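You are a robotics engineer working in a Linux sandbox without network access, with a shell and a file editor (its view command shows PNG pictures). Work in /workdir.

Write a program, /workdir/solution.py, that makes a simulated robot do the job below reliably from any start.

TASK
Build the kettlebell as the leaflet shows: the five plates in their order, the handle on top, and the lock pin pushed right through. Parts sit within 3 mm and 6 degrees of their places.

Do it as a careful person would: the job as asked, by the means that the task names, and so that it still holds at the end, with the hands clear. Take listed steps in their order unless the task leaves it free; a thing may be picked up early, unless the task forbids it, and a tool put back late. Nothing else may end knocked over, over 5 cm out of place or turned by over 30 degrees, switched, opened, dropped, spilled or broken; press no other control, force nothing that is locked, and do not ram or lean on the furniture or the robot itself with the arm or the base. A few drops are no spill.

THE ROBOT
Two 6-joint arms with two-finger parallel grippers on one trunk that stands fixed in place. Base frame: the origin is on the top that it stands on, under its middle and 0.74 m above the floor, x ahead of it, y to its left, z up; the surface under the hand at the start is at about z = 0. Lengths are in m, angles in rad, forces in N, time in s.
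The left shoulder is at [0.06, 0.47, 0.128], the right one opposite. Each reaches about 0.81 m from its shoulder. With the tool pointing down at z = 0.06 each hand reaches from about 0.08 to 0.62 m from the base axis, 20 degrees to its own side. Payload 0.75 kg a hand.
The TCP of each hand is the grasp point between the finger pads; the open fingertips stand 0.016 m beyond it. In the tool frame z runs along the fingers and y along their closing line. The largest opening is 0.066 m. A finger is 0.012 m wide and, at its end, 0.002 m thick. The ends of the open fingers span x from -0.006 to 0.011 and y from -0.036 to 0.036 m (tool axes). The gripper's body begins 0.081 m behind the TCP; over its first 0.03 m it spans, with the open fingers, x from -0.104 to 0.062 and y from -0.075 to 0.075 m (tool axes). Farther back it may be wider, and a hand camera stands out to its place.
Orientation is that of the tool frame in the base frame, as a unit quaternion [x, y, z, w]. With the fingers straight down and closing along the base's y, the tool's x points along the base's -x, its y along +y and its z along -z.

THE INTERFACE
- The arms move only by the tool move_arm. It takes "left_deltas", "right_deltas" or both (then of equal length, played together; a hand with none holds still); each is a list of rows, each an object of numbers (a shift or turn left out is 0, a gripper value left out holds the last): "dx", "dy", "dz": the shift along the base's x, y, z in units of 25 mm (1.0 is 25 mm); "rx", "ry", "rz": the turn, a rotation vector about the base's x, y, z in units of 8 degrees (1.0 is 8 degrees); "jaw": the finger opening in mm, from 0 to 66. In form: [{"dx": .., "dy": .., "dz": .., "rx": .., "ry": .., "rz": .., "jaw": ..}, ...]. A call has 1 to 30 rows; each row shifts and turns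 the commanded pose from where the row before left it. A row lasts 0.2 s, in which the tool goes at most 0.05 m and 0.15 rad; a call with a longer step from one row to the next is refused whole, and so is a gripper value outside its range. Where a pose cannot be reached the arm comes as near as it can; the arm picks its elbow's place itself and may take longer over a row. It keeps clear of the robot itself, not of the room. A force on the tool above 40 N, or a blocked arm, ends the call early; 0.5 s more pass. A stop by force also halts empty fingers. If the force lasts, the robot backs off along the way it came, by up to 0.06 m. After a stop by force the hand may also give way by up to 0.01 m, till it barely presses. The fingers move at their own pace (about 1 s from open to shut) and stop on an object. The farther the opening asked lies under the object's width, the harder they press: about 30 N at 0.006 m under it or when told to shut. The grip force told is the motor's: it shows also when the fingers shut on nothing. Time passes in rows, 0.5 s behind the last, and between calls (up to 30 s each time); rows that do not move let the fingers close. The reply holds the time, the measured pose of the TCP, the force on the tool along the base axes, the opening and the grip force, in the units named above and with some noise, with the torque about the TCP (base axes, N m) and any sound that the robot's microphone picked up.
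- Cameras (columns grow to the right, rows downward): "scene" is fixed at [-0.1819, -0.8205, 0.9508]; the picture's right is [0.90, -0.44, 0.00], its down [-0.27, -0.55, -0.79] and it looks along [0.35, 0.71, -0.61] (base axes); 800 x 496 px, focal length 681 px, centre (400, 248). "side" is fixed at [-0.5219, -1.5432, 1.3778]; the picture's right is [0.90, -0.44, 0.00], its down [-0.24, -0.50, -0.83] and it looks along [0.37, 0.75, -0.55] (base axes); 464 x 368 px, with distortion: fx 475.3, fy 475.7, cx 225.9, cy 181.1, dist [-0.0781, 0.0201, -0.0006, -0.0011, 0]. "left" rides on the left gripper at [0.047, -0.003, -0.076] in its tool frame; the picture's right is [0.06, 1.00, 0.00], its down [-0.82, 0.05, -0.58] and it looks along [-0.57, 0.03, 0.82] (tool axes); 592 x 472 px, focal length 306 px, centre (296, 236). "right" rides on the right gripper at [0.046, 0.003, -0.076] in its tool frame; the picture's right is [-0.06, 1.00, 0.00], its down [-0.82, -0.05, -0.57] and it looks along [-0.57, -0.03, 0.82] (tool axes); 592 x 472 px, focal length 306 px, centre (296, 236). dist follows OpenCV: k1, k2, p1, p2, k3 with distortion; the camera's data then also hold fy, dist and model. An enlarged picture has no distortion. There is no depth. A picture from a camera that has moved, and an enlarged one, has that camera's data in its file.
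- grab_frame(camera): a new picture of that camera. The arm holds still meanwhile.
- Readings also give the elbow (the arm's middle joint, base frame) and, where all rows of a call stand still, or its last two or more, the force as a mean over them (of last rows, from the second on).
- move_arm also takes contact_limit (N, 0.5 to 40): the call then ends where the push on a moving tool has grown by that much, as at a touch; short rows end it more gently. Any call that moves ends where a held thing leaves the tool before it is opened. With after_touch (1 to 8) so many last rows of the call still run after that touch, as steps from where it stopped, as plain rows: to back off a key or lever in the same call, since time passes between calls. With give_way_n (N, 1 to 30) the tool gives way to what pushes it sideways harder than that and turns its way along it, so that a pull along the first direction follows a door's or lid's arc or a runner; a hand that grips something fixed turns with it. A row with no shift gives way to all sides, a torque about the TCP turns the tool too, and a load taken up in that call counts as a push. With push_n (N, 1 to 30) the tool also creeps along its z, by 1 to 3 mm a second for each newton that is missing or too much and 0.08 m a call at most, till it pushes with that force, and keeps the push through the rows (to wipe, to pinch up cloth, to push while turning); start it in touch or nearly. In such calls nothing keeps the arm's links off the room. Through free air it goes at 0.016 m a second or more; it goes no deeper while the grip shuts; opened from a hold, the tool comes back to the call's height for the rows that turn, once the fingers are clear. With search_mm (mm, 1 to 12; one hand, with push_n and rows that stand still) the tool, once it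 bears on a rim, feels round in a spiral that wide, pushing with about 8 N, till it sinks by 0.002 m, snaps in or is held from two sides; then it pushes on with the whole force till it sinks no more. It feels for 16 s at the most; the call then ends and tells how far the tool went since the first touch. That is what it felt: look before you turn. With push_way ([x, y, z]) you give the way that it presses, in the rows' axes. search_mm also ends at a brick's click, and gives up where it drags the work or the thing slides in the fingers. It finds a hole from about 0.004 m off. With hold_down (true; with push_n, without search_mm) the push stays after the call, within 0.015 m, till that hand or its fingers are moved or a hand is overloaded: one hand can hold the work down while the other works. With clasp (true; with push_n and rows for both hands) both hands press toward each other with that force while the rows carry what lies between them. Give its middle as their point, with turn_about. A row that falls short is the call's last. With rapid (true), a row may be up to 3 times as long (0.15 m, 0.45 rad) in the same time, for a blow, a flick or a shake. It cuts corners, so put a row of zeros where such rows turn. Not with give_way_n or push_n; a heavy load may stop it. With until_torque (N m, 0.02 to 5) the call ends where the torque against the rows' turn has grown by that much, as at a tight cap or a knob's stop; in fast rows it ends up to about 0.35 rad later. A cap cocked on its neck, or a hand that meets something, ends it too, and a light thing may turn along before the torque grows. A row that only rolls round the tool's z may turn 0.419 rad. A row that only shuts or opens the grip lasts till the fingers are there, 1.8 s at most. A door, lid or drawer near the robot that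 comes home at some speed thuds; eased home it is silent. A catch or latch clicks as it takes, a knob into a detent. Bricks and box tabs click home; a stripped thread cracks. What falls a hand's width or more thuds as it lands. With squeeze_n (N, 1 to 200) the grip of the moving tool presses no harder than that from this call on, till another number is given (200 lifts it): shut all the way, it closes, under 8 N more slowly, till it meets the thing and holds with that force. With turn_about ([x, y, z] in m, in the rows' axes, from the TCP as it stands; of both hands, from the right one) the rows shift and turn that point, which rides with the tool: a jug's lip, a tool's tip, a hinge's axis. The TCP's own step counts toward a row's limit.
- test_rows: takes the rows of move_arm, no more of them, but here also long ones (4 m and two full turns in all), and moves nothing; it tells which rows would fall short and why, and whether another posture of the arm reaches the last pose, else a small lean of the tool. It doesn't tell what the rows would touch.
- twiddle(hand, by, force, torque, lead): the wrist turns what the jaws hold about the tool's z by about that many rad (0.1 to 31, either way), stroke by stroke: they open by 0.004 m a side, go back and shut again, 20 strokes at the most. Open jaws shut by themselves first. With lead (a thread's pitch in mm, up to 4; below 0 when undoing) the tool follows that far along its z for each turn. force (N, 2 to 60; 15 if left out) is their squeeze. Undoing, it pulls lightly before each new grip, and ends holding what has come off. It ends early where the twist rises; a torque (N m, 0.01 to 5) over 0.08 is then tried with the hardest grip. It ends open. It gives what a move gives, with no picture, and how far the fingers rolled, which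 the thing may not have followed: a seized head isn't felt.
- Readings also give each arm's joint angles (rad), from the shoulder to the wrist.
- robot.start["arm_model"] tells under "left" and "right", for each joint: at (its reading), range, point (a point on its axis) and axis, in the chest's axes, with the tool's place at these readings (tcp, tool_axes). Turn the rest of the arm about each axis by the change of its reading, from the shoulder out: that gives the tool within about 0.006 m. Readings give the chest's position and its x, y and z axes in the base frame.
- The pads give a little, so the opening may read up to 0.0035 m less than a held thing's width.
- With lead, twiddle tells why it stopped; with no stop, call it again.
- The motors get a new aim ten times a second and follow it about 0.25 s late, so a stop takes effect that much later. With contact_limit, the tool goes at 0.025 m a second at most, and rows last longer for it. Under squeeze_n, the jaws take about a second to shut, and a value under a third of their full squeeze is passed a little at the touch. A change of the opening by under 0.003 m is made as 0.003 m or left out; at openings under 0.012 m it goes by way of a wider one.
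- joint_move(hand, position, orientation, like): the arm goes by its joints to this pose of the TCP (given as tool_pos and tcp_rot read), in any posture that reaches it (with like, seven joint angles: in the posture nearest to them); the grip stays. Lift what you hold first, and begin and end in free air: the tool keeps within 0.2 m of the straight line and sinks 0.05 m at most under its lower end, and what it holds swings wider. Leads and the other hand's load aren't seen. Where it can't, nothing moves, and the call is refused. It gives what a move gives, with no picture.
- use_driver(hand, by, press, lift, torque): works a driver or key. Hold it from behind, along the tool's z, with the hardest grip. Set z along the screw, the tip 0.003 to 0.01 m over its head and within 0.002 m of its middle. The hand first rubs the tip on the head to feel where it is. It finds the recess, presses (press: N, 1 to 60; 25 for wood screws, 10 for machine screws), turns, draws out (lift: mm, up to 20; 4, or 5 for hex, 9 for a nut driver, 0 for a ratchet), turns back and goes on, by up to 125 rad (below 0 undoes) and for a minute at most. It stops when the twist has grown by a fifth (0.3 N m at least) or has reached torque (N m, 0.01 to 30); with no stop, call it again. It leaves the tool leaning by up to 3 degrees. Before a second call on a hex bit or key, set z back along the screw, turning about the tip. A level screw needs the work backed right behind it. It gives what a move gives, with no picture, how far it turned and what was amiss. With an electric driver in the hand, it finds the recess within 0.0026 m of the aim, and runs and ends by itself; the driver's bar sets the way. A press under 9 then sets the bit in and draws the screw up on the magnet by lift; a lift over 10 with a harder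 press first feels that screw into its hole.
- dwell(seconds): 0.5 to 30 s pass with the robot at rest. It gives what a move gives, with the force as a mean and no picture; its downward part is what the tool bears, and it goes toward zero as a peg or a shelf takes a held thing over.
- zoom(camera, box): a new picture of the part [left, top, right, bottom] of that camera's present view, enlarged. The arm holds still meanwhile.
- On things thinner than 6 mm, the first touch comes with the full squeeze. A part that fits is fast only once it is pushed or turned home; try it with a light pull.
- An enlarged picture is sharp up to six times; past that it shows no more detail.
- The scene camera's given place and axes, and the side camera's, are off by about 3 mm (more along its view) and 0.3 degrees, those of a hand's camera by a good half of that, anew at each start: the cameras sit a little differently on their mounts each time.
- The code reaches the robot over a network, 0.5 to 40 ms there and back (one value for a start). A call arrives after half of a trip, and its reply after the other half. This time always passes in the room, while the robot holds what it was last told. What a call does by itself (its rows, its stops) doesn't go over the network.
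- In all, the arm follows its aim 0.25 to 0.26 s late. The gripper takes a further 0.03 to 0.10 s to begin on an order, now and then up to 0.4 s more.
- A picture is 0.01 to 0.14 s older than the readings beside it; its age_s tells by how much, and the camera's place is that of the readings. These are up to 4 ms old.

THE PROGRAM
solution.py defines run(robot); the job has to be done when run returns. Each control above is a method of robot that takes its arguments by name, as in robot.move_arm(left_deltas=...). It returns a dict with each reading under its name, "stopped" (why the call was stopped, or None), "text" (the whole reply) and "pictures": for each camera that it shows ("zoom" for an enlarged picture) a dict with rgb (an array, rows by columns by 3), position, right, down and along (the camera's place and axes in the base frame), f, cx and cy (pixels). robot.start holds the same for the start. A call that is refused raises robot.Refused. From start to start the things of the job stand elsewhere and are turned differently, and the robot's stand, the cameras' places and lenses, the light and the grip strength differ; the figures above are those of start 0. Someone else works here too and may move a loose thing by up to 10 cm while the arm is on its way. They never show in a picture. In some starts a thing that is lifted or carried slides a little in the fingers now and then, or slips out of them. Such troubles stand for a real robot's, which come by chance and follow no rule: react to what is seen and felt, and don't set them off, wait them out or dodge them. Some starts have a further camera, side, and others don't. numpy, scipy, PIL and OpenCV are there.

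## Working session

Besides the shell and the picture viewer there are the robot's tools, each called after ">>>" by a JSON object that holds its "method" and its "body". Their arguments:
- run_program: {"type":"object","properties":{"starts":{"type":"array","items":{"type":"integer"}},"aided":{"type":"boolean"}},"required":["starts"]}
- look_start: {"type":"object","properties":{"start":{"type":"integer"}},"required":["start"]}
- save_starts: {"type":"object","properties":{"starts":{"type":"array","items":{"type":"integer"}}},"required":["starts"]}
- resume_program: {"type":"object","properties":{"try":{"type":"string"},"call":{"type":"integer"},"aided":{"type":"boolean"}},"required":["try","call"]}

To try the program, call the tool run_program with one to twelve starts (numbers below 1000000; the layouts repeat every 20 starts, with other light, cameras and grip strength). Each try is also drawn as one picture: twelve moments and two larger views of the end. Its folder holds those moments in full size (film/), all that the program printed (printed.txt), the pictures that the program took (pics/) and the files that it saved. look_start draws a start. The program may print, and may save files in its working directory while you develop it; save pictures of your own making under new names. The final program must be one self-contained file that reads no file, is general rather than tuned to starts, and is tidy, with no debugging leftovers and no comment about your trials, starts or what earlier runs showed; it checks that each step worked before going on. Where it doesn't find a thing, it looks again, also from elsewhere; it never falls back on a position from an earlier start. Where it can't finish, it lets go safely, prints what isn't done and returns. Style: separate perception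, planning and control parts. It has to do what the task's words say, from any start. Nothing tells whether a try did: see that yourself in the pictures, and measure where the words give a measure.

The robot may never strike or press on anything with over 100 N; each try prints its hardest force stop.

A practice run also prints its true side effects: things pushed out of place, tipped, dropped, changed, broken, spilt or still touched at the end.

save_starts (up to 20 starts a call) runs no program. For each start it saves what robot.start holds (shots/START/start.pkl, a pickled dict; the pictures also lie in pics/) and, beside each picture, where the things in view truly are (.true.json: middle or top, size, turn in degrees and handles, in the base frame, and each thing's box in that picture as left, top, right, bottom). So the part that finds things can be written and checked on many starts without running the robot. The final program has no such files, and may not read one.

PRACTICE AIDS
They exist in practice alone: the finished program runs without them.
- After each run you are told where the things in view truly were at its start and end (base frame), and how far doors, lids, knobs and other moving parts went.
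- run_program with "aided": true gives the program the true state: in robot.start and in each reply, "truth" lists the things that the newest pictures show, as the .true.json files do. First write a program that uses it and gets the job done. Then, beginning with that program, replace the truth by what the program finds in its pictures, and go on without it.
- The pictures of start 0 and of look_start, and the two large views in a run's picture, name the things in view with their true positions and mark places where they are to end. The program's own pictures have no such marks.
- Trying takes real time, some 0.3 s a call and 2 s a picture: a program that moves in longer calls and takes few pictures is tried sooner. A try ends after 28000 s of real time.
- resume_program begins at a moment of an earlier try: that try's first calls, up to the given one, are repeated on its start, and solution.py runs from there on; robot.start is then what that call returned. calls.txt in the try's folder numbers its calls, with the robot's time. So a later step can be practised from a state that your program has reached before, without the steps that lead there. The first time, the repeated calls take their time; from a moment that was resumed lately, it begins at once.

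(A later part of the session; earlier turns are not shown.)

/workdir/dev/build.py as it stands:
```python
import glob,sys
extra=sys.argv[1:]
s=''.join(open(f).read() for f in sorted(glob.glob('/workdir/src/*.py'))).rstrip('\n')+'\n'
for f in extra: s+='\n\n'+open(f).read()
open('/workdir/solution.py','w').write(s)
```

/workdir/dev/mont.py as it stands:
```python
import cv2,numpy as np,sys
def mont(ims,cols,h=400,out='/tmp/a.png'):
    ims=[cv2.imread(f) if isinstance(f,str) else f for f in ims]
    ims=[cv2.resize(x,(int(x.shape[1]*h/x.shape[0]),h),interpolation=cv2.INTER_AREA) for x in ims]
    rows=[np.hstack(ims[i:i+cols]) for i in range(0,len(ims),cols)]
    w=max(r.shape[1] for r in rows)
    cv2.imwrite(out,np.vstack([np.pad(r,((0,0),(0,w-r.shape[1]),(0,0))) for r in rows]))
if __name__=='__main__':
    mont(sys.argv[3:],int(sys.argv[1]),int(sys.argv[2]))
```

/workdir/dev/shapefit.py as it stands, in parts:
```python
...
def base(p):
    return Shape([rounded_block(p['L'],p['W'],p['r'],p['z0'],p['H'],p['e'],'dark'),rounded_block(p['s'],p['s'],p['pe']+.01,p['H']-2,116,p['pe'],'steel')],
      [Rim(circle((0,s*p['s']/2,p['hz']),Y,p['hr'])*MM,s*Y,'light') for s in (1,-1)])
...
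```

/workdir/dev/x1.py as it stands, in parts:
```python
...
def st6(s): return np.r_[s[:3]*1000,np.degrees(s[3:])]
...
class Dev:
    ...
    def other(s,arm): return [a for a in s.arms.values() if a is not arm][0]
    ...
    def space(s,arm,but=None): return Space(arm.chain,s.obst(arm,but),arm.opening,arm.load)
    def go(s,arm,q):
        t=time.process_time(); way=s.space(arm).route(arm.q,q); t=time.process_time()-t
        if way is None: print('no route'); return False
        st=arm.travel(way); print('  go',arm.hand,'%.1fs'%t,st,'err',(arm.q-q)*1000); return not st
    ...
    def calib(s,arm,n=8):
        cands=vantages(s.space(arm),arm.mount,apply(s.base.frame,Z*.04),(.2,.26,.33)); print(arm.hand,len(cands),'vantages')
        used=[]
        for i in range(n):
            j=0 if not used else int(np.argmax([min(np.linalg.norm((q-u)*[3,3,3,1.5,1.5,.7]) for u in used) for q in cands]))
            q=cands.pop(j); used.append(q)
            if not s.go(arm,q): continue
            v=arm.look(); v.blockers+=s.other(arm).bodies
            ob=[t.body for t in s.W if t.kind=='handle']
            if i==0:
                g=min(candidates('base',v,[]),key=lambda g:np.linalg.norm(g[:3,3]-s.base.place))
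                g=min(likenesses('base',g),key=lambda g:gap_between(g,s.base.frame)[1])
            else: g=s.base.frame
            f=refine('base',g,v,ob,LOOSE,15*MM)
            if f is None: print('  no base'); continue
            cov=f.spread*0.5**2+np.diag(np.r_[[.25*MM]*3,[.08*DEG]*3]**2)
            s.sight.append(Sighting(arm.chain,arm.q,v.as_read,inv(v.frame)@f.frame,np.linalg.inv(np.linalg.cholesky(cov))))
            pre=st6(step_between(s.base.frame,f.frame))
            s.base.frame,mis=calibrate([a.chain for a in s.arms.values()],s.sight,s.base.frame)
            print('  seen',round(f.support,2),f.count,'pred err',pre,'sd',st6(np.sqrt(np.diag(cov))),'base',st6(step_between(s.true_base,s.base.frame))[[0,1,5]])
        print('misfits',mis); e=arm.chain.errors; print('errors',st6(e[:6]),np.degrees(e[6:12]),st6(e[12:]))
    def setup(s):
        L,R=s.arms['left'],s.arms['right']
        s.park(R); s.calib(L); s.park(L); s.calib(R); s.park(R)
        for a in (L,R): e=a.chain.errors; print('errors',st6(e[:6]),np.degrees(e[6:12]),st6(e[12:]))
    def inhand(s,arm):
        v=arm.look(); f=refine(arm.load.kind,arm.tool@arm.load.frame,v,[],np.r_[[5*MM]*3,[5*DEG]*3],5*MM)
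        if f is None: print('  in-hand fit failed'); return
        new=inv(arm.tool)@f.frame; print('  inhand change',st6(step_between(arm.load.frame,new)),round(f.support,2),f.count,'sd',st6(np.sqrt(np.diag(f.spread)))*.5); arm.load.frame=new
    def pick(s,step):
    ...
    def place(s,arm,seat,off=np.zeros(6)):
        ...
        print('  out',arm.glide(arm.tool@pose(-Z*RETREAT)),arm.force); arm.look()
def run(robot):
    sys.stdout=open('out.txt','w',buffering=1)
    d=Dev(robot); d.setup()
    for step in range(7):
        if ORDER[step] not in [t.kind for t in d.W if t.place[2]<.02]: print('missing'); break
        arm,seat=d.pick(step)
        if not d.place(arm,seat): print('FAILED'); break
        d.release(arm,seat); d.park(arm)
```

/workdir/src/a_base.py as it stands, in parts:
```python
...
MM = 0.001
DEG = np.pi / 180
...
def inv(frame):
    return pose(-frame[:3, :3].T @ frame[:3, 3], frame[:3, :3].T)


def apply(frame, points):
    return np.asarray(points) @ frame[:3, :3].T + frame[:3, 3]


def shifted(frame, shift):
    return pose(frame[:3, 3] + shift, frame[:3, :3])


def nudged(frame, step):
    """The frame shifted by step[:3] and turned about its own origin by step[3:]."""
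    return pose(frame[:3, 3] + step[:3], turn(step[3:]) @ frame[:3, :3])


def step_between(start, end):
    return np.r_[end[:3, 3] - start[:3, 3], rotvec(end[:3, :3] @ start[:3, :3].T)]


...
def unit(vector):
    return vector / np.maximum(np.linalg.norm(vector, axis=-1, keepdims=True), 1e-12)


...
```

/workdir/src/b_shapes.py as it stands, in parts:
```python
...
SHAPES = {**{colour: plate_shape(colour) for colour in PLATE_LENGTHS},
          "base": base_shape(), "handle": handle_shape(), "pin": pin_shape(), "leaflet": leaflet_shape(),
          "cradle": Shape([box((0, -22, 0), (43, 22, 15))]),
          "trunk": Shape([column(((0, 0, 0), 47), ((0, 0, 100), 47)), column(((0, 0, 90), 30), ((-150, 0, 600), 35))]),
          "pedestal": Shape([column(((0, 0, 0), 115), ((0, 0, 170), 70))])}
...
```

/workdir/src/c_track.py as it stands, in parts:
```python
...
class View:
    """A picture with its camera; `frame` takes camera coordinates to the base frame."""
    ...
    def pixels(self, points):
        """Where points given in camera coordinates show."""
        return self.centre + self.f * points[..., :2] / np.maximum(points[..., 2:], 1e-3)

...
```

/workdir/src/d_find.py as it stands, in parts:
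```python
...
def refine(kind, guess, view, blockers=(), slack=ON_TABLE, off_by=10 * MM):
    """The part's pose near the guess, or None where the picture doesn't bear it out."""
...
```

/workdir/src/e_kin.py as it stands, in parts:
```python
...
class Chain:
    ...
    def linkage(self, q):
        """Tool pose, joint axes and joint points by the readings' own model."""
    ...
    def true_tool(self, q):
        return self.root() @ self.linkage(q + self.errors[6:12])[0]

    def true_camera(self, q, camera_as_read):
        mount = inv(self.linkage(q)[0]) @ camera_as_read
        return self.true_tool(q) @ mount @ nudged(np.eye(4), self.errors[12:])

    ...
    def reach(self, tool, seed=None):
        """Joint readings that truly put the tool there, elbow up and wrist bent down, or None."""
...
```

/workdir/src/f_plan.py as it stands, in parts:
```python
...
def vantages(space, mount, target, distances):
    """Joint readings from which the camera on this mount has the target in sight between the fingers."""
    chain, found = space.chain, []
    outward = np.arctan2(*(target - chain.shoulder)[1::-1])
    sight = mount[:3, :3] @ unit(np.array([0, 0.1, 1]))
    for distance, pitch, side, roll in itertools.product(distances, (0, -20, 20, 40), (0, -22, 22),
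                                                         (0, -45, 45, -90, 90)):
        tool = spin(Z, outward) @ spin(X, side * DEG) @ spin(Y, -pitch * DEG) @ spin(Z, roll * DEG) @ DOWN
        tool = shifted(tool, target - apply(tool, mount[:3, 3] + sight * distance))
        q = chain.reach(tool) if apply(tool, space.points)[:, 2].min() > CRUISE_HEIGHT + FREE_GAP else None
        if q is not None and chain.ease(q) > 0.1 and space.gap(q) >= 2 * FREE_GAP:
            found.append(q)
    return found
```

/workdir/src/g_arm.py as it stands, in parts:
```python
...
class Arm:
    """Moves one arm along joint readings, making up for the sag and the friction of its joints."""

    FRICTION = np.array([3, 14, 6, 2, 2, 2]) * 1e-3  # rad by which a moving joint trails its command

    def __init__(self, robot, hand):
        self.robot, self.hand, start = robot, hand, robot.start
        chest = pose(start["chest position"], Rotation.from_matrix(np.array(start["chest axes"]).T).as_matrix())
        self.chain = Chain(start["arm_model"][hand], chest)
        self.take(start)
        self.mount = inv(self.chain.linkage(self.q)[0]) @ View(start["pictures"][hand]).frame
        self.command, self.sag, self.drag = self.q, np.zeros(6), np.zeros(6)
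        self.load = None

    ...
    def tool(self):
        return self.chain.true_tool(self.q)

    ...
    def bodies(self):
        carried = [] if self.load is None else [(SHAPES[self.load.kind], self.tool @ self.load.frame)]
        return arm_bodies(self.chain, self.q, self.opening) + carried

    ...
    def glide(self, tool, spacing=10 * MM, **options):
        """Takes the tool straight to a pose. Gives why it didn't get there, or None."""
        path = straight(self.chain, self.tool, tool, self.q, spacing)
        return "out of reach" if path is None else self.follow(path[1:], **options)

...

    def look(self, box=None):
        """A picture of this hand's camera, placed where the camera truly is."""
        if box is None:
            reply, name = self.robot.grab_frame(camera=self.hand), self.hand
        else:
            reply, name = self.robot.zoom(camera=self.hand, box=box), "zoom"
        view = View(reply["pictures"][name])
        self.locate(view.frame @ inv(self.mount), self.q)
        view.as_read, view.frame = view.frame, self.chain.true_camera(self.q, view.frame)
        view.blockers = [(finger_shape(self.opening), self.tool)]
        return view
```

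```bash
cd /workdir; python3 - <<'E'
s=open('src/g_arm.py').read()
s=s.replace('''    FRICTION = np.array([3, 14, 6, 2, 2, 2]) * 1e-3  # rad by which a moving joint trails its command
''','''    FRICTION = np.array([2, 12, 5.5, 3, 3, 3]) * 1e-3  # rad by which a moving joint trails its command
    SAG = np.array([0, -14, -5, 0, -2, 0]) * 1e-3      # rad by which the command has to lead against gravity
''').replace("self.q, np.zeros(6), np.zeros(6)","self.q + self.SAG, self.SAG, np.zeros(6)")
s=s.replace('''    def look(self, box=None):
''','''    def box_round(self, point, radius):
        """The part of this hand's picture that shows a ball round a point."""
        x, y, depth = apply(inv(self.chain.true_camera(self.q, self.chain.linkage(self.q)[0] @ self.mount)), point)
        half = self.lens.size / 2 * np.clip(radius * self.lens.f / depth / (self.lens.size[1] / 2), 1 / 6, 1)
        middle = np.clip(self.lens.pixels(np.array([x, y, depth])), half, self.lens.size - half)
        return [int(value) for value in np.r_[middle - half, middle + half]]

    def look(self, box=None):
''').replace('''        self.mount = inv(self.chain.linkage(self.q)[0]) @ View(start["pictures"][hand]).frame
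''','''        self.lens = View(start["pictures"][hand])
        self.mount = inv(self.chain.linkage(self.q)[0]) @ self.lens.frame
''')
open('src/g_arm.py','w').write(s)
s=open('src/f_plan.py').read()
s=s.replace("(0, -20, 20, 40), (0, -22, 22),","(0, -20, 15, 30, 45), (0, -22, 22),").replace("(0, -45, 45, -90, 90)):","(0, -35, 35, -70, 70, -110, 110, 180)):")
open('src/f_plan.py','w').write(s)
s=open('dev/x1.py').read()
s=s[:s.index('def run(robot)')].replace("for i in range(n):\n            j=","for i in range(min(n,len(cands))):\n            j=").replace("(.2,.26,.33)","(.2,.26,.33,.4)")
s+='''    def station(s,arm):
        c=vantages(s.space(arm),arm.mount,apply(s.base.frame,Z*.075),(.3,))
        def cost(q):
            cam=arm.chain.true_tool(q)@arm.mount; d=unit(cam[:3,3]-apply(s.base.frame,Z*.075)); return abs(np.arcsin(d[2])-28*DEG)+.3*abs(q[5])
        s.go(arm,min(c,key=cost))
    def observe(s,arm,seat):
        o=s.other(arm); v=o.look(o.box_round(apply(s.base.frame,Z*.07),.085)); v.blockers+=arm.bodies[:3]
        held=(SHAPES[arm.load.kind],arm.tool@arm.load.frame)
        fb=refine('base',s.base.frame,v,[held]+[t.body for t in s.W if t.place[2]>.02],np.r_[[5*MM]*3,[1*DEG]*3],3*MM)
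        if fb is None: return 'no base'
        shift=fb.frame@inv(s.base.frame)
        fp=refine(arm.load.kind,shift@held[1],v,[(SHAPES['base'],fb.frame)],np.r_[[5*MM]*3,[2*DEG]*3],3*MM)
        if fp is None: return 'no part'
        return 'obs',st6(step_between(seat.frame,inv(shift)@fp.frame)),'base',st6(step_between(s.base.frame,fb.frame))[:3],round(fb.support,2),round(fp.support,2)
'''
open('dev/x1.py','w').write(s)
E
cat > dev/x3.py <<'E'
def run(robot):
    sys.stdout=open('out.txt','w',buffering=1)
    d=Dev(robot); d.setup()
    arm,seat=d.pick(0); d.station(d.other(arm))
    def tool_at(z,off): return nudged(shifted(seat.frame,Z*z),off)@inv(arm.load.frame)
    def err(): return st6(step_between(seat.frame,arm.tool@arm.load.frame))
    d.go(arm,arm.chain.reach(tool_at(.119,np.zeros(6))))
    for off in [(0,0),(2,0),(-2,0),(0,2),(0,-2),(4,0),(0,4),(-3,-3),(0,0,0,0,0,5)]:
        off=np.r_[off,np.zeros(6)][:6]*np.r_[[MM]*3,[DEG]*3]; print('OFF',st6(off))
        arm.glide(tool_at(.119,off)); d.inhand(arm)
        for z in (.111,.104,.099): arm.glide(tool_at(z,off),4*MM)
        print('  own',err(),arm.force); print('  ',*d.observe(arm,seat))
        for k,z in enumerate(np.arange(.094,.065,-.004)):
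            st=arm.glide(tool_at(z,off),2*MM,touching=True); print('   z',round(z*1000),st,err(),arm.force)
            if err()[2]-z*1000>7: break
        print('  ',*d.observe(arm,seat))
        arm.glide(shifted(arm.tool,Z*(.11-err()[2]/1000)),touching=True)
E
python3 dev/build.py dev/x1.py dev/x3.py
```

```text
(no output)
```

>>> {"method": "run_program", "body": {"starts": [3,2], "aided": true}}

```text
start 3: the program ran to its end; ended at 388 s after 183 calls; force stops 0; side effects: kb plate0 is still touched; picture: runs/011_start3/film.png
truly, at the start (base frame, m): teal weight plate middle [0.183, 0.021, 0.007], turned 170.0 degrees; yellow weight plate middle [0.34, -0.155, 0.007], turned -84.0 degrees; red weight plate middle [0.492, 0.275, 0.007], turned -152.0 degrees; yellow weight plate middle [0.343, 0.248, 0.007], turned -89.0 degrees; teal weight plate middle [0.226, -0.14, 0.007], turned -83.0 degrees; kettlebell handle middle [0.523, -0.21, 0.06], turned 150.0 degrees; lock pin middle [0.332, -0.3, 0.021], turned -90.0 degrees; kettlebell base middle [0.346, 0.03, 0.058], turned -90.0 degrees; leaflet middle [0.68, 0.107, 0.133], turned -90.0 degrees
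truly, at the end (base frame, m): teal weight plate middle [0.342, 0.032, 0.135], turned 95.0 degrees; yellow weight plate middle [0.34, -0.155, 0.007], turned -84.0 degrees; red weight plate middle [0.492, 0.275, 0.007], turned -152.0 degrees; yellow weight plate middle [0.343, 0.248, 0.007], turned -89.0 degrees; teal weight plate middle [0.226, -0.14, 0.007], turned -83.0 degrees; kettlebell handle middle [0.523, -0.21, 0.06], turned 150.0 degrees; lock pin middle [0.332, -0.3, 0.021], turned -90.0 degrees; kettlebell base middle [0.346, 0.03, 0.058], turned -90.0 degrees; leaflet middle [0.68, 0.107, 0.133], turned -90.0 degrees

start 2: the program ran to its end; ended at 356 s after 175 calls; force stops 0; side effects: kb plate4 is still touched; picture: runs/011_start2/film.png
truly, at the start (base frame, m): teal weight plate middle [0.047, 0.135, 0.007], turned 100.0 degrees; yellow weight plate middle [0.303, -0.211, 0.007], turned -75.0 degrees; red weight plate middle [0.399, 0.073, 0.007], turned 100.0 degrees; yellow weight plate middle [0.303, 0.221, 0.007], turned -86.0 degrees; teal weight plate middle [0.177, -0.099, 0.007], turned 57.0 degrees; kettlebell handle middle [0.459, -0.111, 0.06], turned 59.0 degrees; lock pin middle [0.282, -0.35, 0.021], turned -90.0 degrees; kettlebell base middle [0.296, -0.02, 0.058], turned -90.0 degrees; leaflet middle [0.645, 0.04, 0.133], turned -90.0 degrees
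truly, at the end (base frame, m): teal weight plate middle [0.047, 0.135, 0.007], turned 100.0 degrees; yellow weight plate middle [0.303, -0.211, 0.007], turned -75.0 degrees; red weight plate middle [0.399, 0.073, 0.007], turned 100.0 degrees; yellow weight plate middle [0.303, 0.221, 0.007], turned -86.0 degrees; teal weight plate middle [0.296, -0.019, 0.131], turned 94.0 degrees; kettlebell handle middle [0.459, -0.111, 0.06], turned 59.0 degrees; lock pin middle [0.282, -0.35, 0.021], turned -90.0 degrees; kettlebell base middle [0.296, -0.02, 0.058], turned -90.0 degrees; leaflet middle [0.645, 0.04, 0.133], turned -90.0 degrees
```

```bash
cd /workdir; cat runs/011_start3/out.txt | grep -v "^  seen" | cut -c1-150
```

```text
  go right 1.2s None err [ 1.76 -1.44 -4.74 -4.77  5.37  3.79]
left 70 vantages
  go left 0.7s None err [ 0.69  5.2   4.86 -5.48 -7.45  6.98]
  go left 1.7s None err [ -5.26 -17.25  -7.13  11.24  17.04 -19.36]
  go left 1.9s None err [  0.57 -13.99   8.71 -12.17  -4.89  13.76]
  go left 1.9s None err [ 0.63  3.79  7.85  1.09 -6.54  4.61]
  go left 1.6s None err [ 1.    7.48 -5.5   1.33  1.89 -6.17]
  go left 1.8s None err [ -5.05  -2.06 -11.74   0.28   1.47  -2.25]
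  go left 1.7s None err [ 1.17  4.64  4.02 -1.93  4.7   4.24]
  go left 1.7s None err [-1.74 12.17 -5.23 -0.48  4.39  7.32]
misfits [1.15 1.47 2.34 1.35 1.76 1.66 1.74 0.98]
errors [-0.    0.   -0.96 -0.24  0.3   0.  ] [ 0.   -0.27  0.    2.91 -1.59  2.88] [-1.92 -0.3   1.29  0.01 -0.12 -0.08]
  go left 1.4s None err [ -9.99 -16.13  -1.26   1.9   -4.21 -14.12]
right 61 vantages
  go right 1.3s None err [-1.8   4.48  1.4  -5.36  3.49 -0.58]
  go right 1.9s None err [  3.37   0.44   1.42 -11.02   0.86  17.32]
  go right 1.3s None err [ -4.69   0.89   1.33   6.06   2.05 -17.92]
  go right 1.5s None err [ 1.38 -0.33  4.44  6.07 -3.72  0.2 ]
  go right 1.4s None err [ 1.44 13.48 -0.86 -7.36 -0.03 -1.78]
  go right 2.1s None err [-5.39  4.21 -8.71 15.46  4.65 -9.67]
  go right 1.3s None err [ 6.18 -6.31 -6.89 -7.17  1.69 10.78]
  go right 0.8s None err [ 0.32 -8.44  1.18  1.58  2.94 -1.44]
misfits [1.15 1.49 2.35 1.36 1.73 1.67 1.75 0.96 1.35 1.88 2.51 1.67 1.15 1.14 0.65 1.12]
errors [ 0.05 -1.14 -1.19  0.08  0.04 -0.02] [-0.5   0.15 -0.27 -0.29  2.11 -1.6 ] [ 1.18 -1.49 -1.29  0.06  0.06  0.01]
  go right 1.4s None err [-0.31 -8.98  4.78 -0.72 -3.19 -1.58]
errors [-0.05  1.14 -0.97 -0.25  0.3   0.01] [-0.29 -0.27  0.    2.91 -1.59  2.87] [-1.91 -0.29  1.28  0.01 -0.12 -0.08]
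errors [ 0.05 -1.14 -1.19  0.08  0.04 -0.02] [-0.5   0.15 -0.27 -0.29  2.11 -1.6 ] [ 1.18 -1.49 -1.29  0.06  0.06  0.01]
teal left 0.5260723194111263 [ -3.42   0.    20.26   0.   160.     0.  ]
  go left 1.8s None err [ 5.55 -6.63 -2.76 -1.37 -2.01 12.5 ]
  hover [-1.77 -1.86 -1.53  0.22 -0.9  -1.1 ] 0.9754901960784313 199
   None [ 2.35 -0.58  1.18  0.05 -0.01 -0.3 ] [-0.2  0.   1.5]
   None [-1.04  0.78 -0.71  0.3   0.13 -0.23] [-0.8 -1.8  2.6]
   None [-0.08 -0.42 -0.47  0.    0.1   0.14] [-0.8 -2.4  2.3]
  grip 0.0556 [-1.8  4.8  4.8] [-0.08 -1.    0.32 -0.12 -0.01  0.1 ]
  inhand change [-0.09  1.57 -0.52  0.49  0.01 -0.07] 0.8 227 sd [0.05 0.02 0.04 0.11 0.05 0.04]
  lift None 0.0556 [-0.8  0.5 -8.8]
  inhand change [-0.1   0.18  0.13 -0.56 -0.32  0.56] 0.81 228 sd [0.05 0.02 0.04 0.12 0.05 0.05]
  go right 1.1s None err [ 1.58 -4.06  3.56 -9.16  0.21  7.38]
  go left 1.5s None err [ -5.78 -13.22  -9.14  -4.25  13.68  -5.85]
OFF [0. 0. 0. 0. 0. 0.]
  inhand change [ 0.14 -0.06 -0.07  0.42  0.19 -0.15] 0.82 232 sd [0.02 0.05 0.04 0.04 0.12 0.04]
  own [-0.92 -0.57 98.39 -0.1   0.22  0.02] [ 2.6 -3.8 -1.2]
   obs [-0.44  0.7  97.17 -0.51  0.17  1.2 ] base [-0.26  0.13  0.13] 0.95 0.77
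   z 94 None [ 0.64  1.17 93.52 -0.02 -0.38  0.02] [ 2.7 -4.  -1.9]
   z 90 None [ 0.76  1.16 93.03 -0.03 -0.48 -0.45] [ 1.  -1.1 -1.1]
   z 86 None [-0.09  0.39 89.68 -0.27 -0.39 -0.35] [ 1.  -2.8 -1. ]
   z 82 None [ 0.38  0.69 85.67 -0.25 -0.38 -0.24] [-2.5  2.6 -3.6]
   z 78 None [ 0.71  0.96 82.99 -0.4  -0.51 -0.01] [ 1.1 -0.5 -1.2]
   z 74 None [ 0.49  1.14 78.79 -0.41 -0.64 -0.53] [-0.2  0.1 -2.7]
   z 70 None [ 0.62  1.36 74.16 -0.32 -0.54 -0.35] [-0.8 -1.1 -1.8]
   z 66 None [ 0.78  1.09 70.42 -0.22 -0.6  -0.23] [-1.   1.4 -2.2]
   obs [ 0.67  1.28 70.94  0.72  0.02  0.14] base [-0.3   0.06  0.3 ] 0.98 0.99
OFF [2. 0. 0. 0. 0. 0.]
  inhand change [-0.06 -0.06 -0.04  0.34 -0.   -0.26] 0.71 201 sd [0.02 0.05 0.04 0.05 0.13 0.04]
  own [  0.59  -0.51 102.66  -0.28   0.01   0.25] [ 1.3 -0.8 -1.5]
   obs [  1.19   0.59 101.62  -0.8   -0.14   1.07] base [-0.1  -0.26  0.25] 0.98 0.79
   z 94 None [ 1.06 -0.23 93.95 -0.2   0.1  -0.28] [ 0.1 -2.  -0.6]
   z 90 None [ 2.26  0.48 89.73  0.15 -0.15  0.12] [ 0.  -1.  -1.3]
   z 86 None [ 1.65  0.02 88.98 -0.02 -0.01  0.02] [ 1.  -0.5  7.8]
   z 82 None [ 1.76  0.12 88.96 -0.42 -0.09  0.06] [ 0.3 -0.1 13.6]
   z 78 None [ 1.82  0.2  88.87 -0.92 -0.32 -0.2 ] [-1.5  6.4 16.7]
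   obs [ 4.36  1.94 86.96 -1.02 -1.45 -1.23] base [-0.08 -0.29  0.3 ] 0.98 0.69
OFF [-2.  0.  0.  0.  0.  0.]
  inhand change [-0.1  -0.04  0.06 -0.03  0.17 -0.1 ] 0.72 205 sd [0.02 0.04 0.04 0.05 0.13 0.04]
  own [-2.35  0.45 98.04 -0.18 -0.19 -0.2 ] [ 4.3 -5.9 -2.8]
   obs [ 0.5   2.86 96.09 -0.37 -1.38 -1.22] base [-0.08 -0.36  0.35] 0.97 0.68
   z 94 None [-1.74 -0.42 97.41 -0.51 -0.3   0.08] [ 3.3 -5.5 -2. ]
   z 90 None [-2.53 -0.47 95.35 -0.66 -0.14  0.08] [ 1.1 -1.5 -3.1]
   z 86 None [-2.84 -0.37 92.74 -0.67 -0.39 -0.27] [ 0.4  0.3 -4.5]
   z 82 None [-1.47 -0.79 90.05 -0.83 -0.64  0.14] [ 4.2 -3.8 -0.6]
   n o   p a r t
OFF [0. 2. 0. 0. 0. 0.]
  inhand change [ 0.19  0.1  -0.03 -0.47 -0.04  0.45] 0.83 234 sd [0.02 0.05 0.04 0.04 0.12 0.04]
  own [ 0.6   2.67 98.66  0.02 -0.1   0.2 ] [ 1.6 -1.6 -1.2]
   obs [ 3.22  4.67 96.78 -0.21 -0.58 -0.7 ] base [-0.15 -0.12  0.08] 0.98 0.7
   z 94 None [ 0.12  1.78 94.05  0.11 -0.09 -0.1 ] [ 1.9 -1.8 -1.5]
   z 90 None [ 0.48  1.64 89.97  0.04 -0.09 -0.4 ] [ 0.1 -1.1 -0.8]
   z 86 None [ 0.5   1.56 86.93 -0.19  0.17 -0.25] [ 1.8 -2.   0.1]
   z 82 None [ 0.42  1.59 82.49 -0.11 -0.1  -0.32] [ 2.9 -1.9 -1. ]
   z 78 None [ 0.57  1.52 79.16 -0.02 -0.15 -0.13] [ 1.8 -1.8 -0.3]
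   z 74 None [ 0.41  1.43 73.94  0.07 -0.12 -0.26] [ 2.3 -3.4 -1. ]
   z 70 None [ 0.55  1.43 69.71 -0.23  0.28  0.21] [ 2.8 -3.4 -1.3]
   z 66 None [ 0.4   1.45 67.08 -0.15  0.13 -0.08] [ 2.1 -2.2 -1.5]
   obs [ 0.33  1.79 67.25  0.75  0.8   0.42] base [-0.09 -0.07  0.05] 0.98 0.98
OFF [ 0. -2.  0.  0.  0.  0.]
  inhand change [-0.15 -0.08  0.02  0.46 -0.02 -0.35] 0.7 197 sd [0.02 0.04 0.04 0.05 0.13 0.04]
  own [-0.08 -1.63 98.89 -0.01 -0.18  0.31] [ 5.  -5.5 -1.9]
   obs [ 2.6   0.58 96.86 -0.11 -1.3  -0.83] base [-0.    0.03  0.04] 0.98 0.7
   z 94 None [-0.37 -2.23 98.58 -0.33 -0.04  0.22] [ 2.6 -4.5 -1.5]
   z 90 None [-0.06 -2.26 96.6  -0.49 -0.2   0.28] [ 2.  -3.1 -1.2]
   z 86 None [ 0.02 -1.54 92.06 -0.39 -0.27  0.41] [ 3.  -3.7 -1.3]
   z 82 None [ 0.76 -2.2  91.21 -0.65 -0.59  0.08] [ 1.  -1.7 -2.8]
   obs [ 3.38 -0.22 89.27 -0.73 -1.75 -1.19] base [-0.06 -0.05  0.06] 0.97 0.69
OFF [4. 0. 0. 0. 0. 0.]
  inhand change [ 0.11  0.07  0.03 -0.33 -0.01  0.28] 0.82 231 sd [0.02 0.05 0.04 0.04 0.12 0.04]
  own [ 4.58 -0.47 98.71 -0.34 -0.12  0.24] [ 1.3 -1.4 -1.7]
   obs [ 7.4   1.73 96.98 -0.37 -0.88 -0.66] base [-0.04 -0.03  0.1 ] 0.98 0.72
   z 94 None [ 2.97  0.95 91.51  0.65  0.26 -0.23] [-3.1  2.3 -3.4]
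   z 90 None [ 2.59  0.25 91.    0.33  0.4  -0.32] [ 1.5 -2.9 -3. ]
   z 86 None [ 2.88 -0.95 89.89 -0.07  0.32 -0.28] [ 3.1 -5.5  2.8]
   z 82 None [ 2.87 -0.99 89.81 -0.23  0.13 -0.39] [-3.2  3.4 13.8]
   obs [ 5.41  0.91 87.81 -0.38 -0.54 -1.43] base [-0.07  0.09 -0.03] 0.98 0.69
OFF [0. 4. 0. 0. 0. 0.]
  inhand change [-0.14 -0.05  0.02  0.32  0.01 -0.28] 0.69 196 sd [0.02 0.04 0.04 0.05 0.13 0.04]
  own [  0.28   4.46 101.67  -0.26  -0.35   0.11] [ 5.  -6.  -2.4]
   obs [  0.69   5.38 100.67  -0.77  -0.56   0.78] base [-0.02  0.07  0.09] 0.99 0.79
   z 94 None [  0.25   3.68 100.34  -0.58  -0.35   0.14] [ 1.8 -2.2 -2.1]
   z 90 None [-0.    3.38 97.92 -0.89 -0.16  0.3 ] [ 2.8 -2.9 -1.5]
   obs [ 2.4   5.43 96.15 -1.09 -1.15 -1.03] base [-0.01  0.07  0.01] 0.97 0.7
OFF [-3. -3.  0.  0.  0.  0.]
  inhand change [ 0.17  0.07 -0.05 -0.39  0.03  0.34] 0.81 229 sd [0.02 0.05 0.04 0.04 0.12 0.04]
  own [-3.53 -2.   96.87  0.14 -0.01 -0.23] [ 2.  -1.6 -2.1]
   obs [-0.95 -0.27 94.99  0.04 -0.7  -1.24] base [-0.04  0.05  0.07] 0.98 0.69
   z 94 None [-4.35 -2.7  94.38  0.22  0.43 -0.06] [-0.1  1.7 -3.3]
   z 90 None [-3.17 -3.27 92.42 -0.1   0.11  0.04] [ 0.3 -0.8  1.5]
   z 86 None [-2.85 -2.98 92.02 -0.1   0.11  0.04] [-0.1  3.1 13.2]
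   z 82 None [-2.67 -3.21 91.55 -0.27 -0.03  0.16] [-0.6  4.5 15.5]
   obs [-0.38 -1.21 89.89  0.34 -0.8  -0.74] base [-0.04  0.02 -0.07] 0.98 0.68
OFF [0. 0. 0. 0. 0. 5.]
  inhand change [ 0.01 -0.08  0.08  0.2   0.7  -0.31] 0.71 200 sd [0.02 0.04 0.04 0.05 0.12 0.04]
  own [  0.33  -0.15 102.49  -0.48  -0.11   5.04] [ 3.  -4.8 -2.6]
   obs [  3.43   2.61 100.72  -0.39  -0.85   4.28] base [ 0.06  0.09 -0.07] 0.98 0.75
   z 94 None [  0.47  -0.07 100.09  -0.57  -0.44   4.72] [ 1.9 -2.  -1.7]
   z 90 None [ 0.28  0.45 96.67 -0.47 -0.35  4.81] [ 1.3 -2.1 -0.9]
   z 86 None [-1.38 -0.54 93.65 -0.79 -0.21  4.74] [ 2.  -1.4 -0.3]
   obs [ 1.6   1.67 91.73 -0.8  -1.01  3.54] base [-0.05 -0.04  0.1 ] 0.98 0.71
```

```bash
cd /workdir; cat runs/011_start2/out.txt | grep -v "^  seen" | grep -v "  go " | cut -c1-150 | head -120; python3 dev/mont.py 3 400 $(ls runs/011_start3/pics/*zoom*.png | head -3) $(ls runs/011_start2/pics/*zoom*.png | head -3)
```

```text
left 67 vantages
misfits [1.1  0.94 1.43 0.36 0.89 1.27 0.84 1.39]
errors [ 0.   -0.    0.21 -0.1  -0.11  0.  ] [-0.   -0.06  0.21  2.28 -0.4  -1.86] [-0.46 -0.22  0.17  0.    0.01  0.03]
right 70 vantages
  no base
  no base
  no base
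  no base
  no base
misfits [ 1.1   0.94  1.44  0.36  0.89  1.27  0.84  1.39 23.22  1.51  1.36]
errors [-0.55 -0.38 -1.58  0.11 -0.07  0.04] [ 1.03  0.63 -0.02 -2.36 -2.32 -3.37] [-1.05 -1.03 -1.7  -0.16  0.   -0.  ]
errors [ 0.55  0.38  0.22 -0.1  -0.11  0.05] [-1.2  -0.06  0.21  2.28 -0.4  -1.86] [-0.45 -0.21  0.17  0.    0.01  0.03]
errors [-0.55 -0.38 -1.58  0.11 -0.07  0.04] [ 1.03  0.63 -0.02 -2.36 -2.32 -3.37] [-1.05 -1.03 -1.7  -0.16  0.   -0.  ]
teal right 0.43895808398775193 [ -1.74   0.    19.89   0.   170.     0.  ]
  hover [ 3.37 -1.62  0.03  0.46 -0.45  0.6 ] 0.985781990521327 208
   None [-1.42 -0.68  0.21  0.27 -0.43  0.16] [-1.   1.2  2.1]
   None [-1.05  0.59 -1.04  0.16  0.35  0.05] [0.7 1.3 3.1]
   None [ 0.2   0.7  -0.03  0.    0.1  -0.03] [0.  0.9 2.5]
  grip 0.0557 [-1.5  0.4 15. ] [ 0.55  0.77  0.3  -0.07 -0.19 -0.15]
  inhand change [ 0.56 -0.21 -1.31 -0.14  0.23 -0.05] 0.92 250 sd [0.03 0.04 0.05 0.08 0.11 0.04]
  lift None 0.0557 [-0.1 -0.1 -9.3]
  inhand change [-0.08 -0.05 -0.01  0.61 -0.55  0.02] 0.85 231 sd [0.03 0.04 0.04 0.08 0.12 0.04]
OFF [0. 0. 0. 0. 0. 0.]
  inhand change [ 1.24  0.1   5.09 -0.93  2.53  0.14] 0.87 231 sd [0.02 0.05 0.05 0.05 0.13 0.05]
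  own [ -0.11   0.74 103.41   0.47  -0.18   0.13] [ 2.1  4.7 -2.4]
   obs [  3.14   0.95 102.08   0.26  -0.98   0.69] base [ 0.23 -0.11 -0.3 ] 0.94 0.74
   z 94 None [-0.33 -0.34 96.44  0.4  -0.21 -0.3 ] [ 2.   3.  -1.7]
   z 90 None [ 0.25  0.57 95.85  0.71 -0.23 -0.13] [ 1.   1.3 -2.1]
   z 86 None [ 0.41  0.47 90.72  0.72 -0.54 -0.2 ] [-0.9 -2.2 -0.5]
   z 82 None [ 0.62 -0.19 89.79  0.95 -0.3  -0.17] [-2.4 -5.   3.6]
   n o   p a r t
OFF [2. 0. 0. 0. 0. 0.]
  inhand change [ 0.1  -0.   -0.06 -0.05  0.24 -0.12] 0.9 240 sd [0.02 0.06 0.06 0.06 0.13 0.05]
  own [  2.99   0.39 100.22   0.2   -0.18   0.44] [ 0.1 -0.9 -1.3]
   obs [ 6.73  0.38 98.56 -0.04 -0.94  1.19] base [-0.01 -0.14  0.03] 0.98 0.73
   z 94 None [ 1.74 -0.9  91.34 -0.34  0.13  0.03] [ 0.9 -0.3 -2.1]
   z 90 None [ 1.14 -0.69 90.9  -0.26  0.37  0.05] [ 1.6  2.4 -1.4]
   z 86 None [ 1.1   0.21 90.36 -0.04  0.08  0.44] [-0.7 -2.6 10.9]
   z 82 None [ 1.06  0.15 90.28  0.38  0.17  0.29] [-2.6 -3.8 13.7]
   n o   p a r t
OFF [-2.  0.  0.  0.  0.  0.]
  inhand change [ 0.05  0.01  0.01 -0.    0.32  0.1 ] 0.88 235 sd [0.02 0.05 0.05 0.05 0.13 0.05]
  own [ -2.63   0.43 101.2    0.33  -0.19  -0.05] [ 1.9  5.1 -1.7]
   obs [ 0.67  0.46 99.56 -0.07 -1.3   0.74] base [-0.23  0.13  0.34] 0.97 0.74
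   z 94 None [-2.55 -0.19 95.63  0.4  -0.28 -0.01] [ 1.8  4.3 -1.7]
   z 90 None [-2.4  -0.23 93.93  0.64 -0.2   0.01] [ 0.2  0.7 -2.9]
   z 86 None [-1.76 -0.35 90.76  0.63 -0.38  0.18] [-0.2 -1.  -3.6]
   z 82 None [-1.43 -1.19 89.17  0.55 -0.46  0.18] [ 0.9 -1.3  7.4]
   n o   p a r t
OFF [0. 2. 0. 0. 0. 0.]
  inhand change [ 0.15 -0.02 -0.2   0.14  0.27 -0.23] 0.93 249 sd [0.02 0.06 0.05 0.05 0.13 0.05]
  own [ 0.9   2.48 99.78 -0.1  -0.19 -0.18] [-0.4  1.  -0.6]
   obs [ 4.24  2.41 98.17 -0.09 -0.84  0.45] base [-0.07 -0.28 -0.27] 0.95 0.71
   z 94 None [ 1.45  2.37 92.64  0.13  0.05 -0.11] [0.4 1.6 0.3]
   z 90 None [ 1.43  1.72 91.81  0.04  0.11  0.06] [ 0.4 -0.8 -0.3]
   z 86 None [ 1.73  0.96 91.03  0.2   0.12 -0.01] [ 0.1 -2.7 10. ]
   z 82 None [ 1.71  1.21 90.91  0.59 -0.14  0.06] [-0.5 -5.4 18.1]
   n o   p a r t
OFF [ 0. -2.  0.  0.  0.  0.]
  inhand change [ 0.22  0.09  0.04 -0.3   1.13  0.1 ] 0.89 237 sd [0.02 0.05 0.05 0.05 0.13 0.05]
  own [-0.36 -2.63 97.59  0.11 -0.15 -0.09] [ 2.3  4.7 -2. ]
   obs [ 2.74 -2.38 96.18 -0.19 -1.12  0.65] base [-0.26  0.09  0.01] 0.96 0.7
   z 94 None [ 0.69 -3.31 97.51  0.19 -0.22 -0.17] [-2.7 -2.8 -5.2]
   z 90 None [ 1.65 -1.73 97.89  0.59 -0.47 -0.19] [ 1.8  0.8 -1.9]
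   obs [ 5.06 -1.62 96.6   0.43 -1.19  0.72] base [-0.07 -0.31 -0.39] 0.96 0.7
OFF [4. 0. 0. 0. 0. 0.]
  inhand change [-0.02  0.02  0.05 -0.23  0.    0.03] 0.86 229 sd [0.02 0.05 0.05 0.05 0.13 0.05]
  own [ 3.96  0.61 98.25  0.26 -0.08 -0.18] [ 1.2  1.5 -1. ]
   obs [ 7.51  0.58 96.91  0.1  -1.03  0.73] base [-0.08 -0.28 -0.32] 0.95 0.69
   z 94 None [ 4.27 -0.28 93.62 -0.16 -0.22  0.4 ] [ 0.1  1.2 -1.8]
   z 90 None [ 4.59  1.33 93.05  0.41 -0.1   0.01] [1.8 2.3 8.3]
   z 86 None [ 4.83  2.16 93.1   0.73 -0.32  0.4 ] [ 0.7  0.7 10.3]
   n o   p a r t
OFF [0. 4. 0. 0. 0. 0.]
  inhand change [-0.15  0.05  0.23  0.   -0.1   0.13] 0.87 234 sd [0.02 0.05 0.05 0.05 0.13 0.05]
  own [-0.01  4.56 97.41 -0.17  0.01 -0.07] [-0.3 -1.4 -2.5]
   n o   p a r t
   z 94 None [-0.61  4.32 93.68 -0.17  0.17 -0.03] [ 2.   3.4 -2.3]
   z 90 None [-0.66  3.94 92.73  0.55  0.25 -0.08] [4.2 6.7 4.8]
   z 86 None [-0.55  5.08 91.84  0.81 -0.14 -0.18] [ 1.7  3.3 10.1]
   z 82 None [-0.53  6.11 91.01  1.13 -0.29 -0.34] [ 1.8  2.9 13.4]
   n o   p a r t
OFF [-3. -3.  0.  0.  0.  0.]
  inhand change [ 2.05  0.01 -0.62 -0.16  9.45 -0.16] 0.85 236 sd [0.02 0.03 0.04 0.05 0.12 0.05]
  own [ -3.6   -2.36 103.26   0.68  -0.28   0.05] [-0.8 -0.5 -1.8]
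   obs [ -0.54  -1.77 102.46   0.53  -1.06   0.83] base [-0.13 -0.24 -0.3 ] 0.96 0.75
   z 94 None [-1.02 -4.55 94.32  0.41 -0.34  0.01] [ 0.7 -0.1 -0.3]
   z 90 None [-1.19 -4.74 92.17  0.25 -0.18  0.04] [-1.  -1.9 -2.9]
   z 86 None [-1.47 -3.   88.01  0.34 -0.19 -0.26] [1.4 1.3 0. ]
   z 82 None [-1.19 -2.74 84.71  0.27 -0.27 -0.25] [ 1.   1.1 -0.6]
   z 78 None [-1.02 -3.   79.82  0.19 -0.35 -0.24] [ 2.4  1.6 -1. ]
   z 74 None [-1.12 -2.67 74.79  0.09 -0.25 -0.27] [ 0.3  1.  -0.9]
   z 70 None [-1.39 -2.27 72.57  0.18 -0.19 -0.17] [ 2.3  1.4 -0.9]
   z 66 None [-1.02 -2.48 67.49  0.09  0.02  0.05] [ 0.6 -1.1 -0.1]
   obs [ 0.63 -0.62 68.12 -1.02  0.01 -0.31] base [-0.05 -0.14 -0.22] 0.95 0.98
OFF [0. 0. 0. 0. 0. 5.]
  inhand change [ 0.12 -0.07 -0.18  0.12  0.08 -0.38] 0.85 234 sd [0.02 0.04 0.04 0.05 0.12 0.04]
  own [  0.09   0.27 101.46   0.26  -0.18   4.87] [ 2.   2.8 -2.5]
   obs [  2.39   1.77 100.31   0.06  -0.71   5.32] base [-0.26  0.23  0.23] 0.96 0.74
   z 94 None [ 0.06  0.74 99.2   0.52 -0.21  4.64] [-0.3  1.5 -1.1]
   z 90 None [ 0.93  0.34 95.69  0.66 -0.25  4.81] [-0.7  0.6 -0.5]
   z 86 None [ 1.14 -0.26 90.8   0.49 -0.44  4.97] [-2.3 -4.  -0.2]
   z 82 None [ 1.19  0.11 90.5   0.73 -0.33  4.83] [-1.3 -4.9  6.5]
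   obs [ 4.36 -1.13 88.27 -2.46 -3.03  3.28] base [-0.17  0.25  0.11] 0.96 0.68
```

View /tmp/a.png

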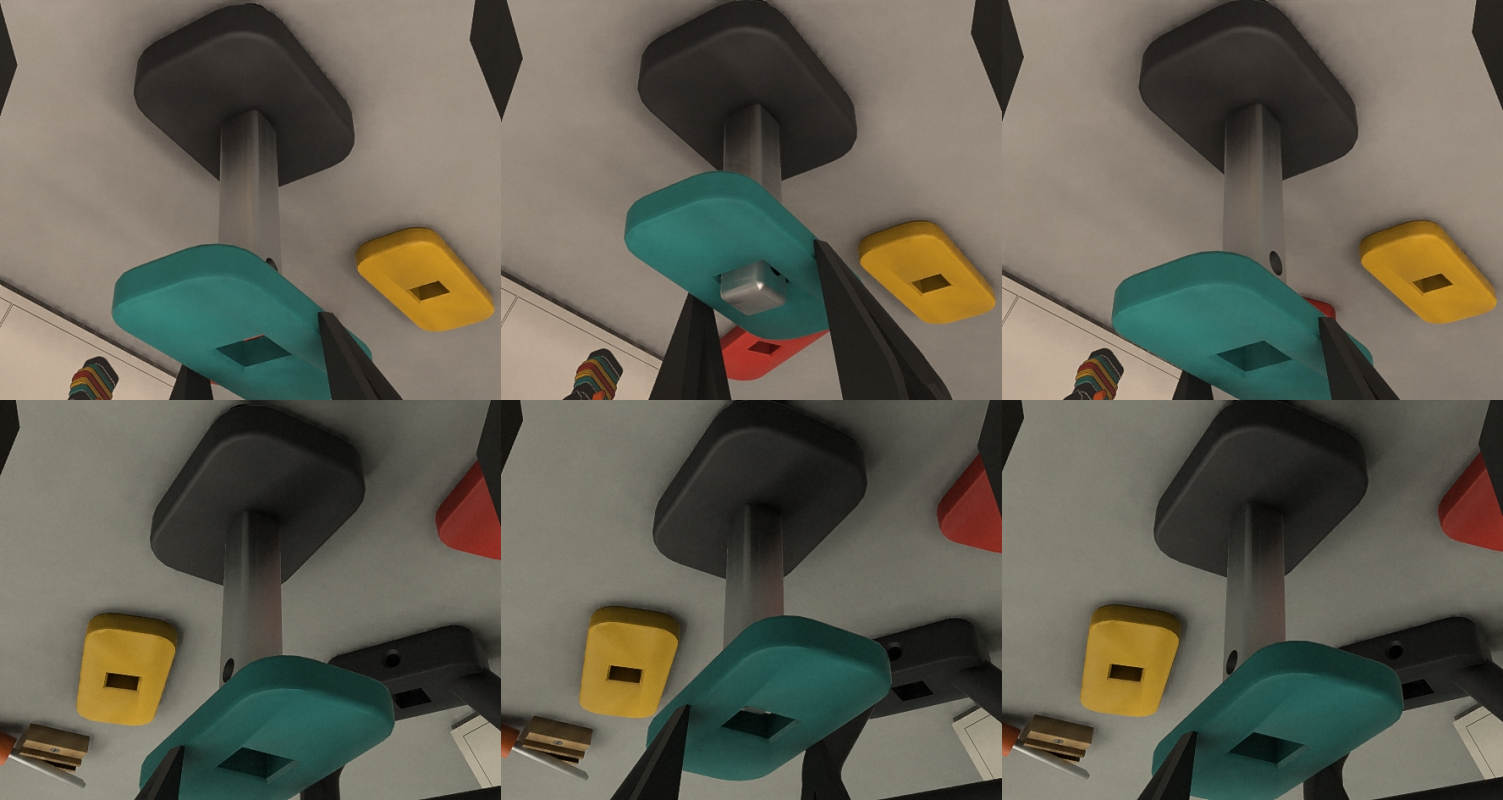

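```bash
cd /workdir; grep -n "seen\|no base" runs/011_start2/out.txt | cut -c1-170; python3 dev/mont.py 4 330 $(ls runs/011_start2/pics/*right.png | sed -n 2,9p)
```

```text
4:  seen 0.93 149 pred err [ 5.93  7.8  -4.66  2.01 -1.38  0.46] sd [0.27 0.28 0.36 0.13 0.11 0.21] base [-2.63 -4.73  0.56]
6:  seen 0.91 91 pred err [ 0.99 -5.59  7.26 -0.74  0.44 -0.59] sd [0.3  0.94 0.68 0.32 0.16 0.33] base [-5.58 -4.92 -0.74]
8:  seen 0.97 110 pred err [-1.46 -0.62 -0.07 -0.01  0.28  0.26] sd [0.51 0.4  0.5  0.17 0.21 0.45] base [-6.19 -5.81 -0.78]
10:  seen 0.93 156 pred err [ 0.52  0.47  0.12 -0.11 -0.02  0.02] sd [0.27 0.26 0.36 0.1  0.11 0.2 ] base [-6.28 -5.33 -0.81]
12:  seen 0.97 97 pred err [ 0.15 -0.12 -0.03  0.21 -0.03  0.11] sd [0.33 0.63 0.62 0.3  0.16 0.34] base [-6.31 -5.39 -0.78]
14:  seen 0.97 110 pred err [ 0.06  0.31  0.55  0.13 -0.   -0.09] sd [0.39 0.53 0.56 0.23 0.17 0.38] base [-6.31 -5.43 -0.8 ]
16:  seen 0.98 159 pred err [ 0.44  0.28  0.16  0.01 -0.    0.04] sd [0.27 0.26 0.36 0.11 0.11 0.21] base [-6.29 -5.5  -0.84]
18:  seen 0.97 133 pred err [ 0.36 -0.05 -0.64 -0.04  0.07  0.07] sd [0.36 0.27 0.44 0.12 0.15 0.28] base [-6.29 -5.47 -0.84]
24:  no base
26:  seen 0.8 82 pred err [ 3.38 10.68 12.32  7.15  4.15 -1.63] sd [0.29 0.98 0.58 0.3  0.16 0.37] base [-3.77 -4.27 -0.55]
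28:  no base
30:  no base
32:  no base
34:  no base
36:  seen 0.95 106 pred err [ -1.78 -14.15 -11.63  -1.76   3.42  -1.48] sd [0.41 0.45 0.59 0.2  0.18 0.39] base [ 4.31 -0.09  0.32]
38:  seen 0.83 98 pred err [-2.05 -0.37  0.62 -0.48 -0.63  0.51] sd [0.38 0.72 0.55 0.27 0.17 0.4 ] base [5.02 0.05 0.41]
```

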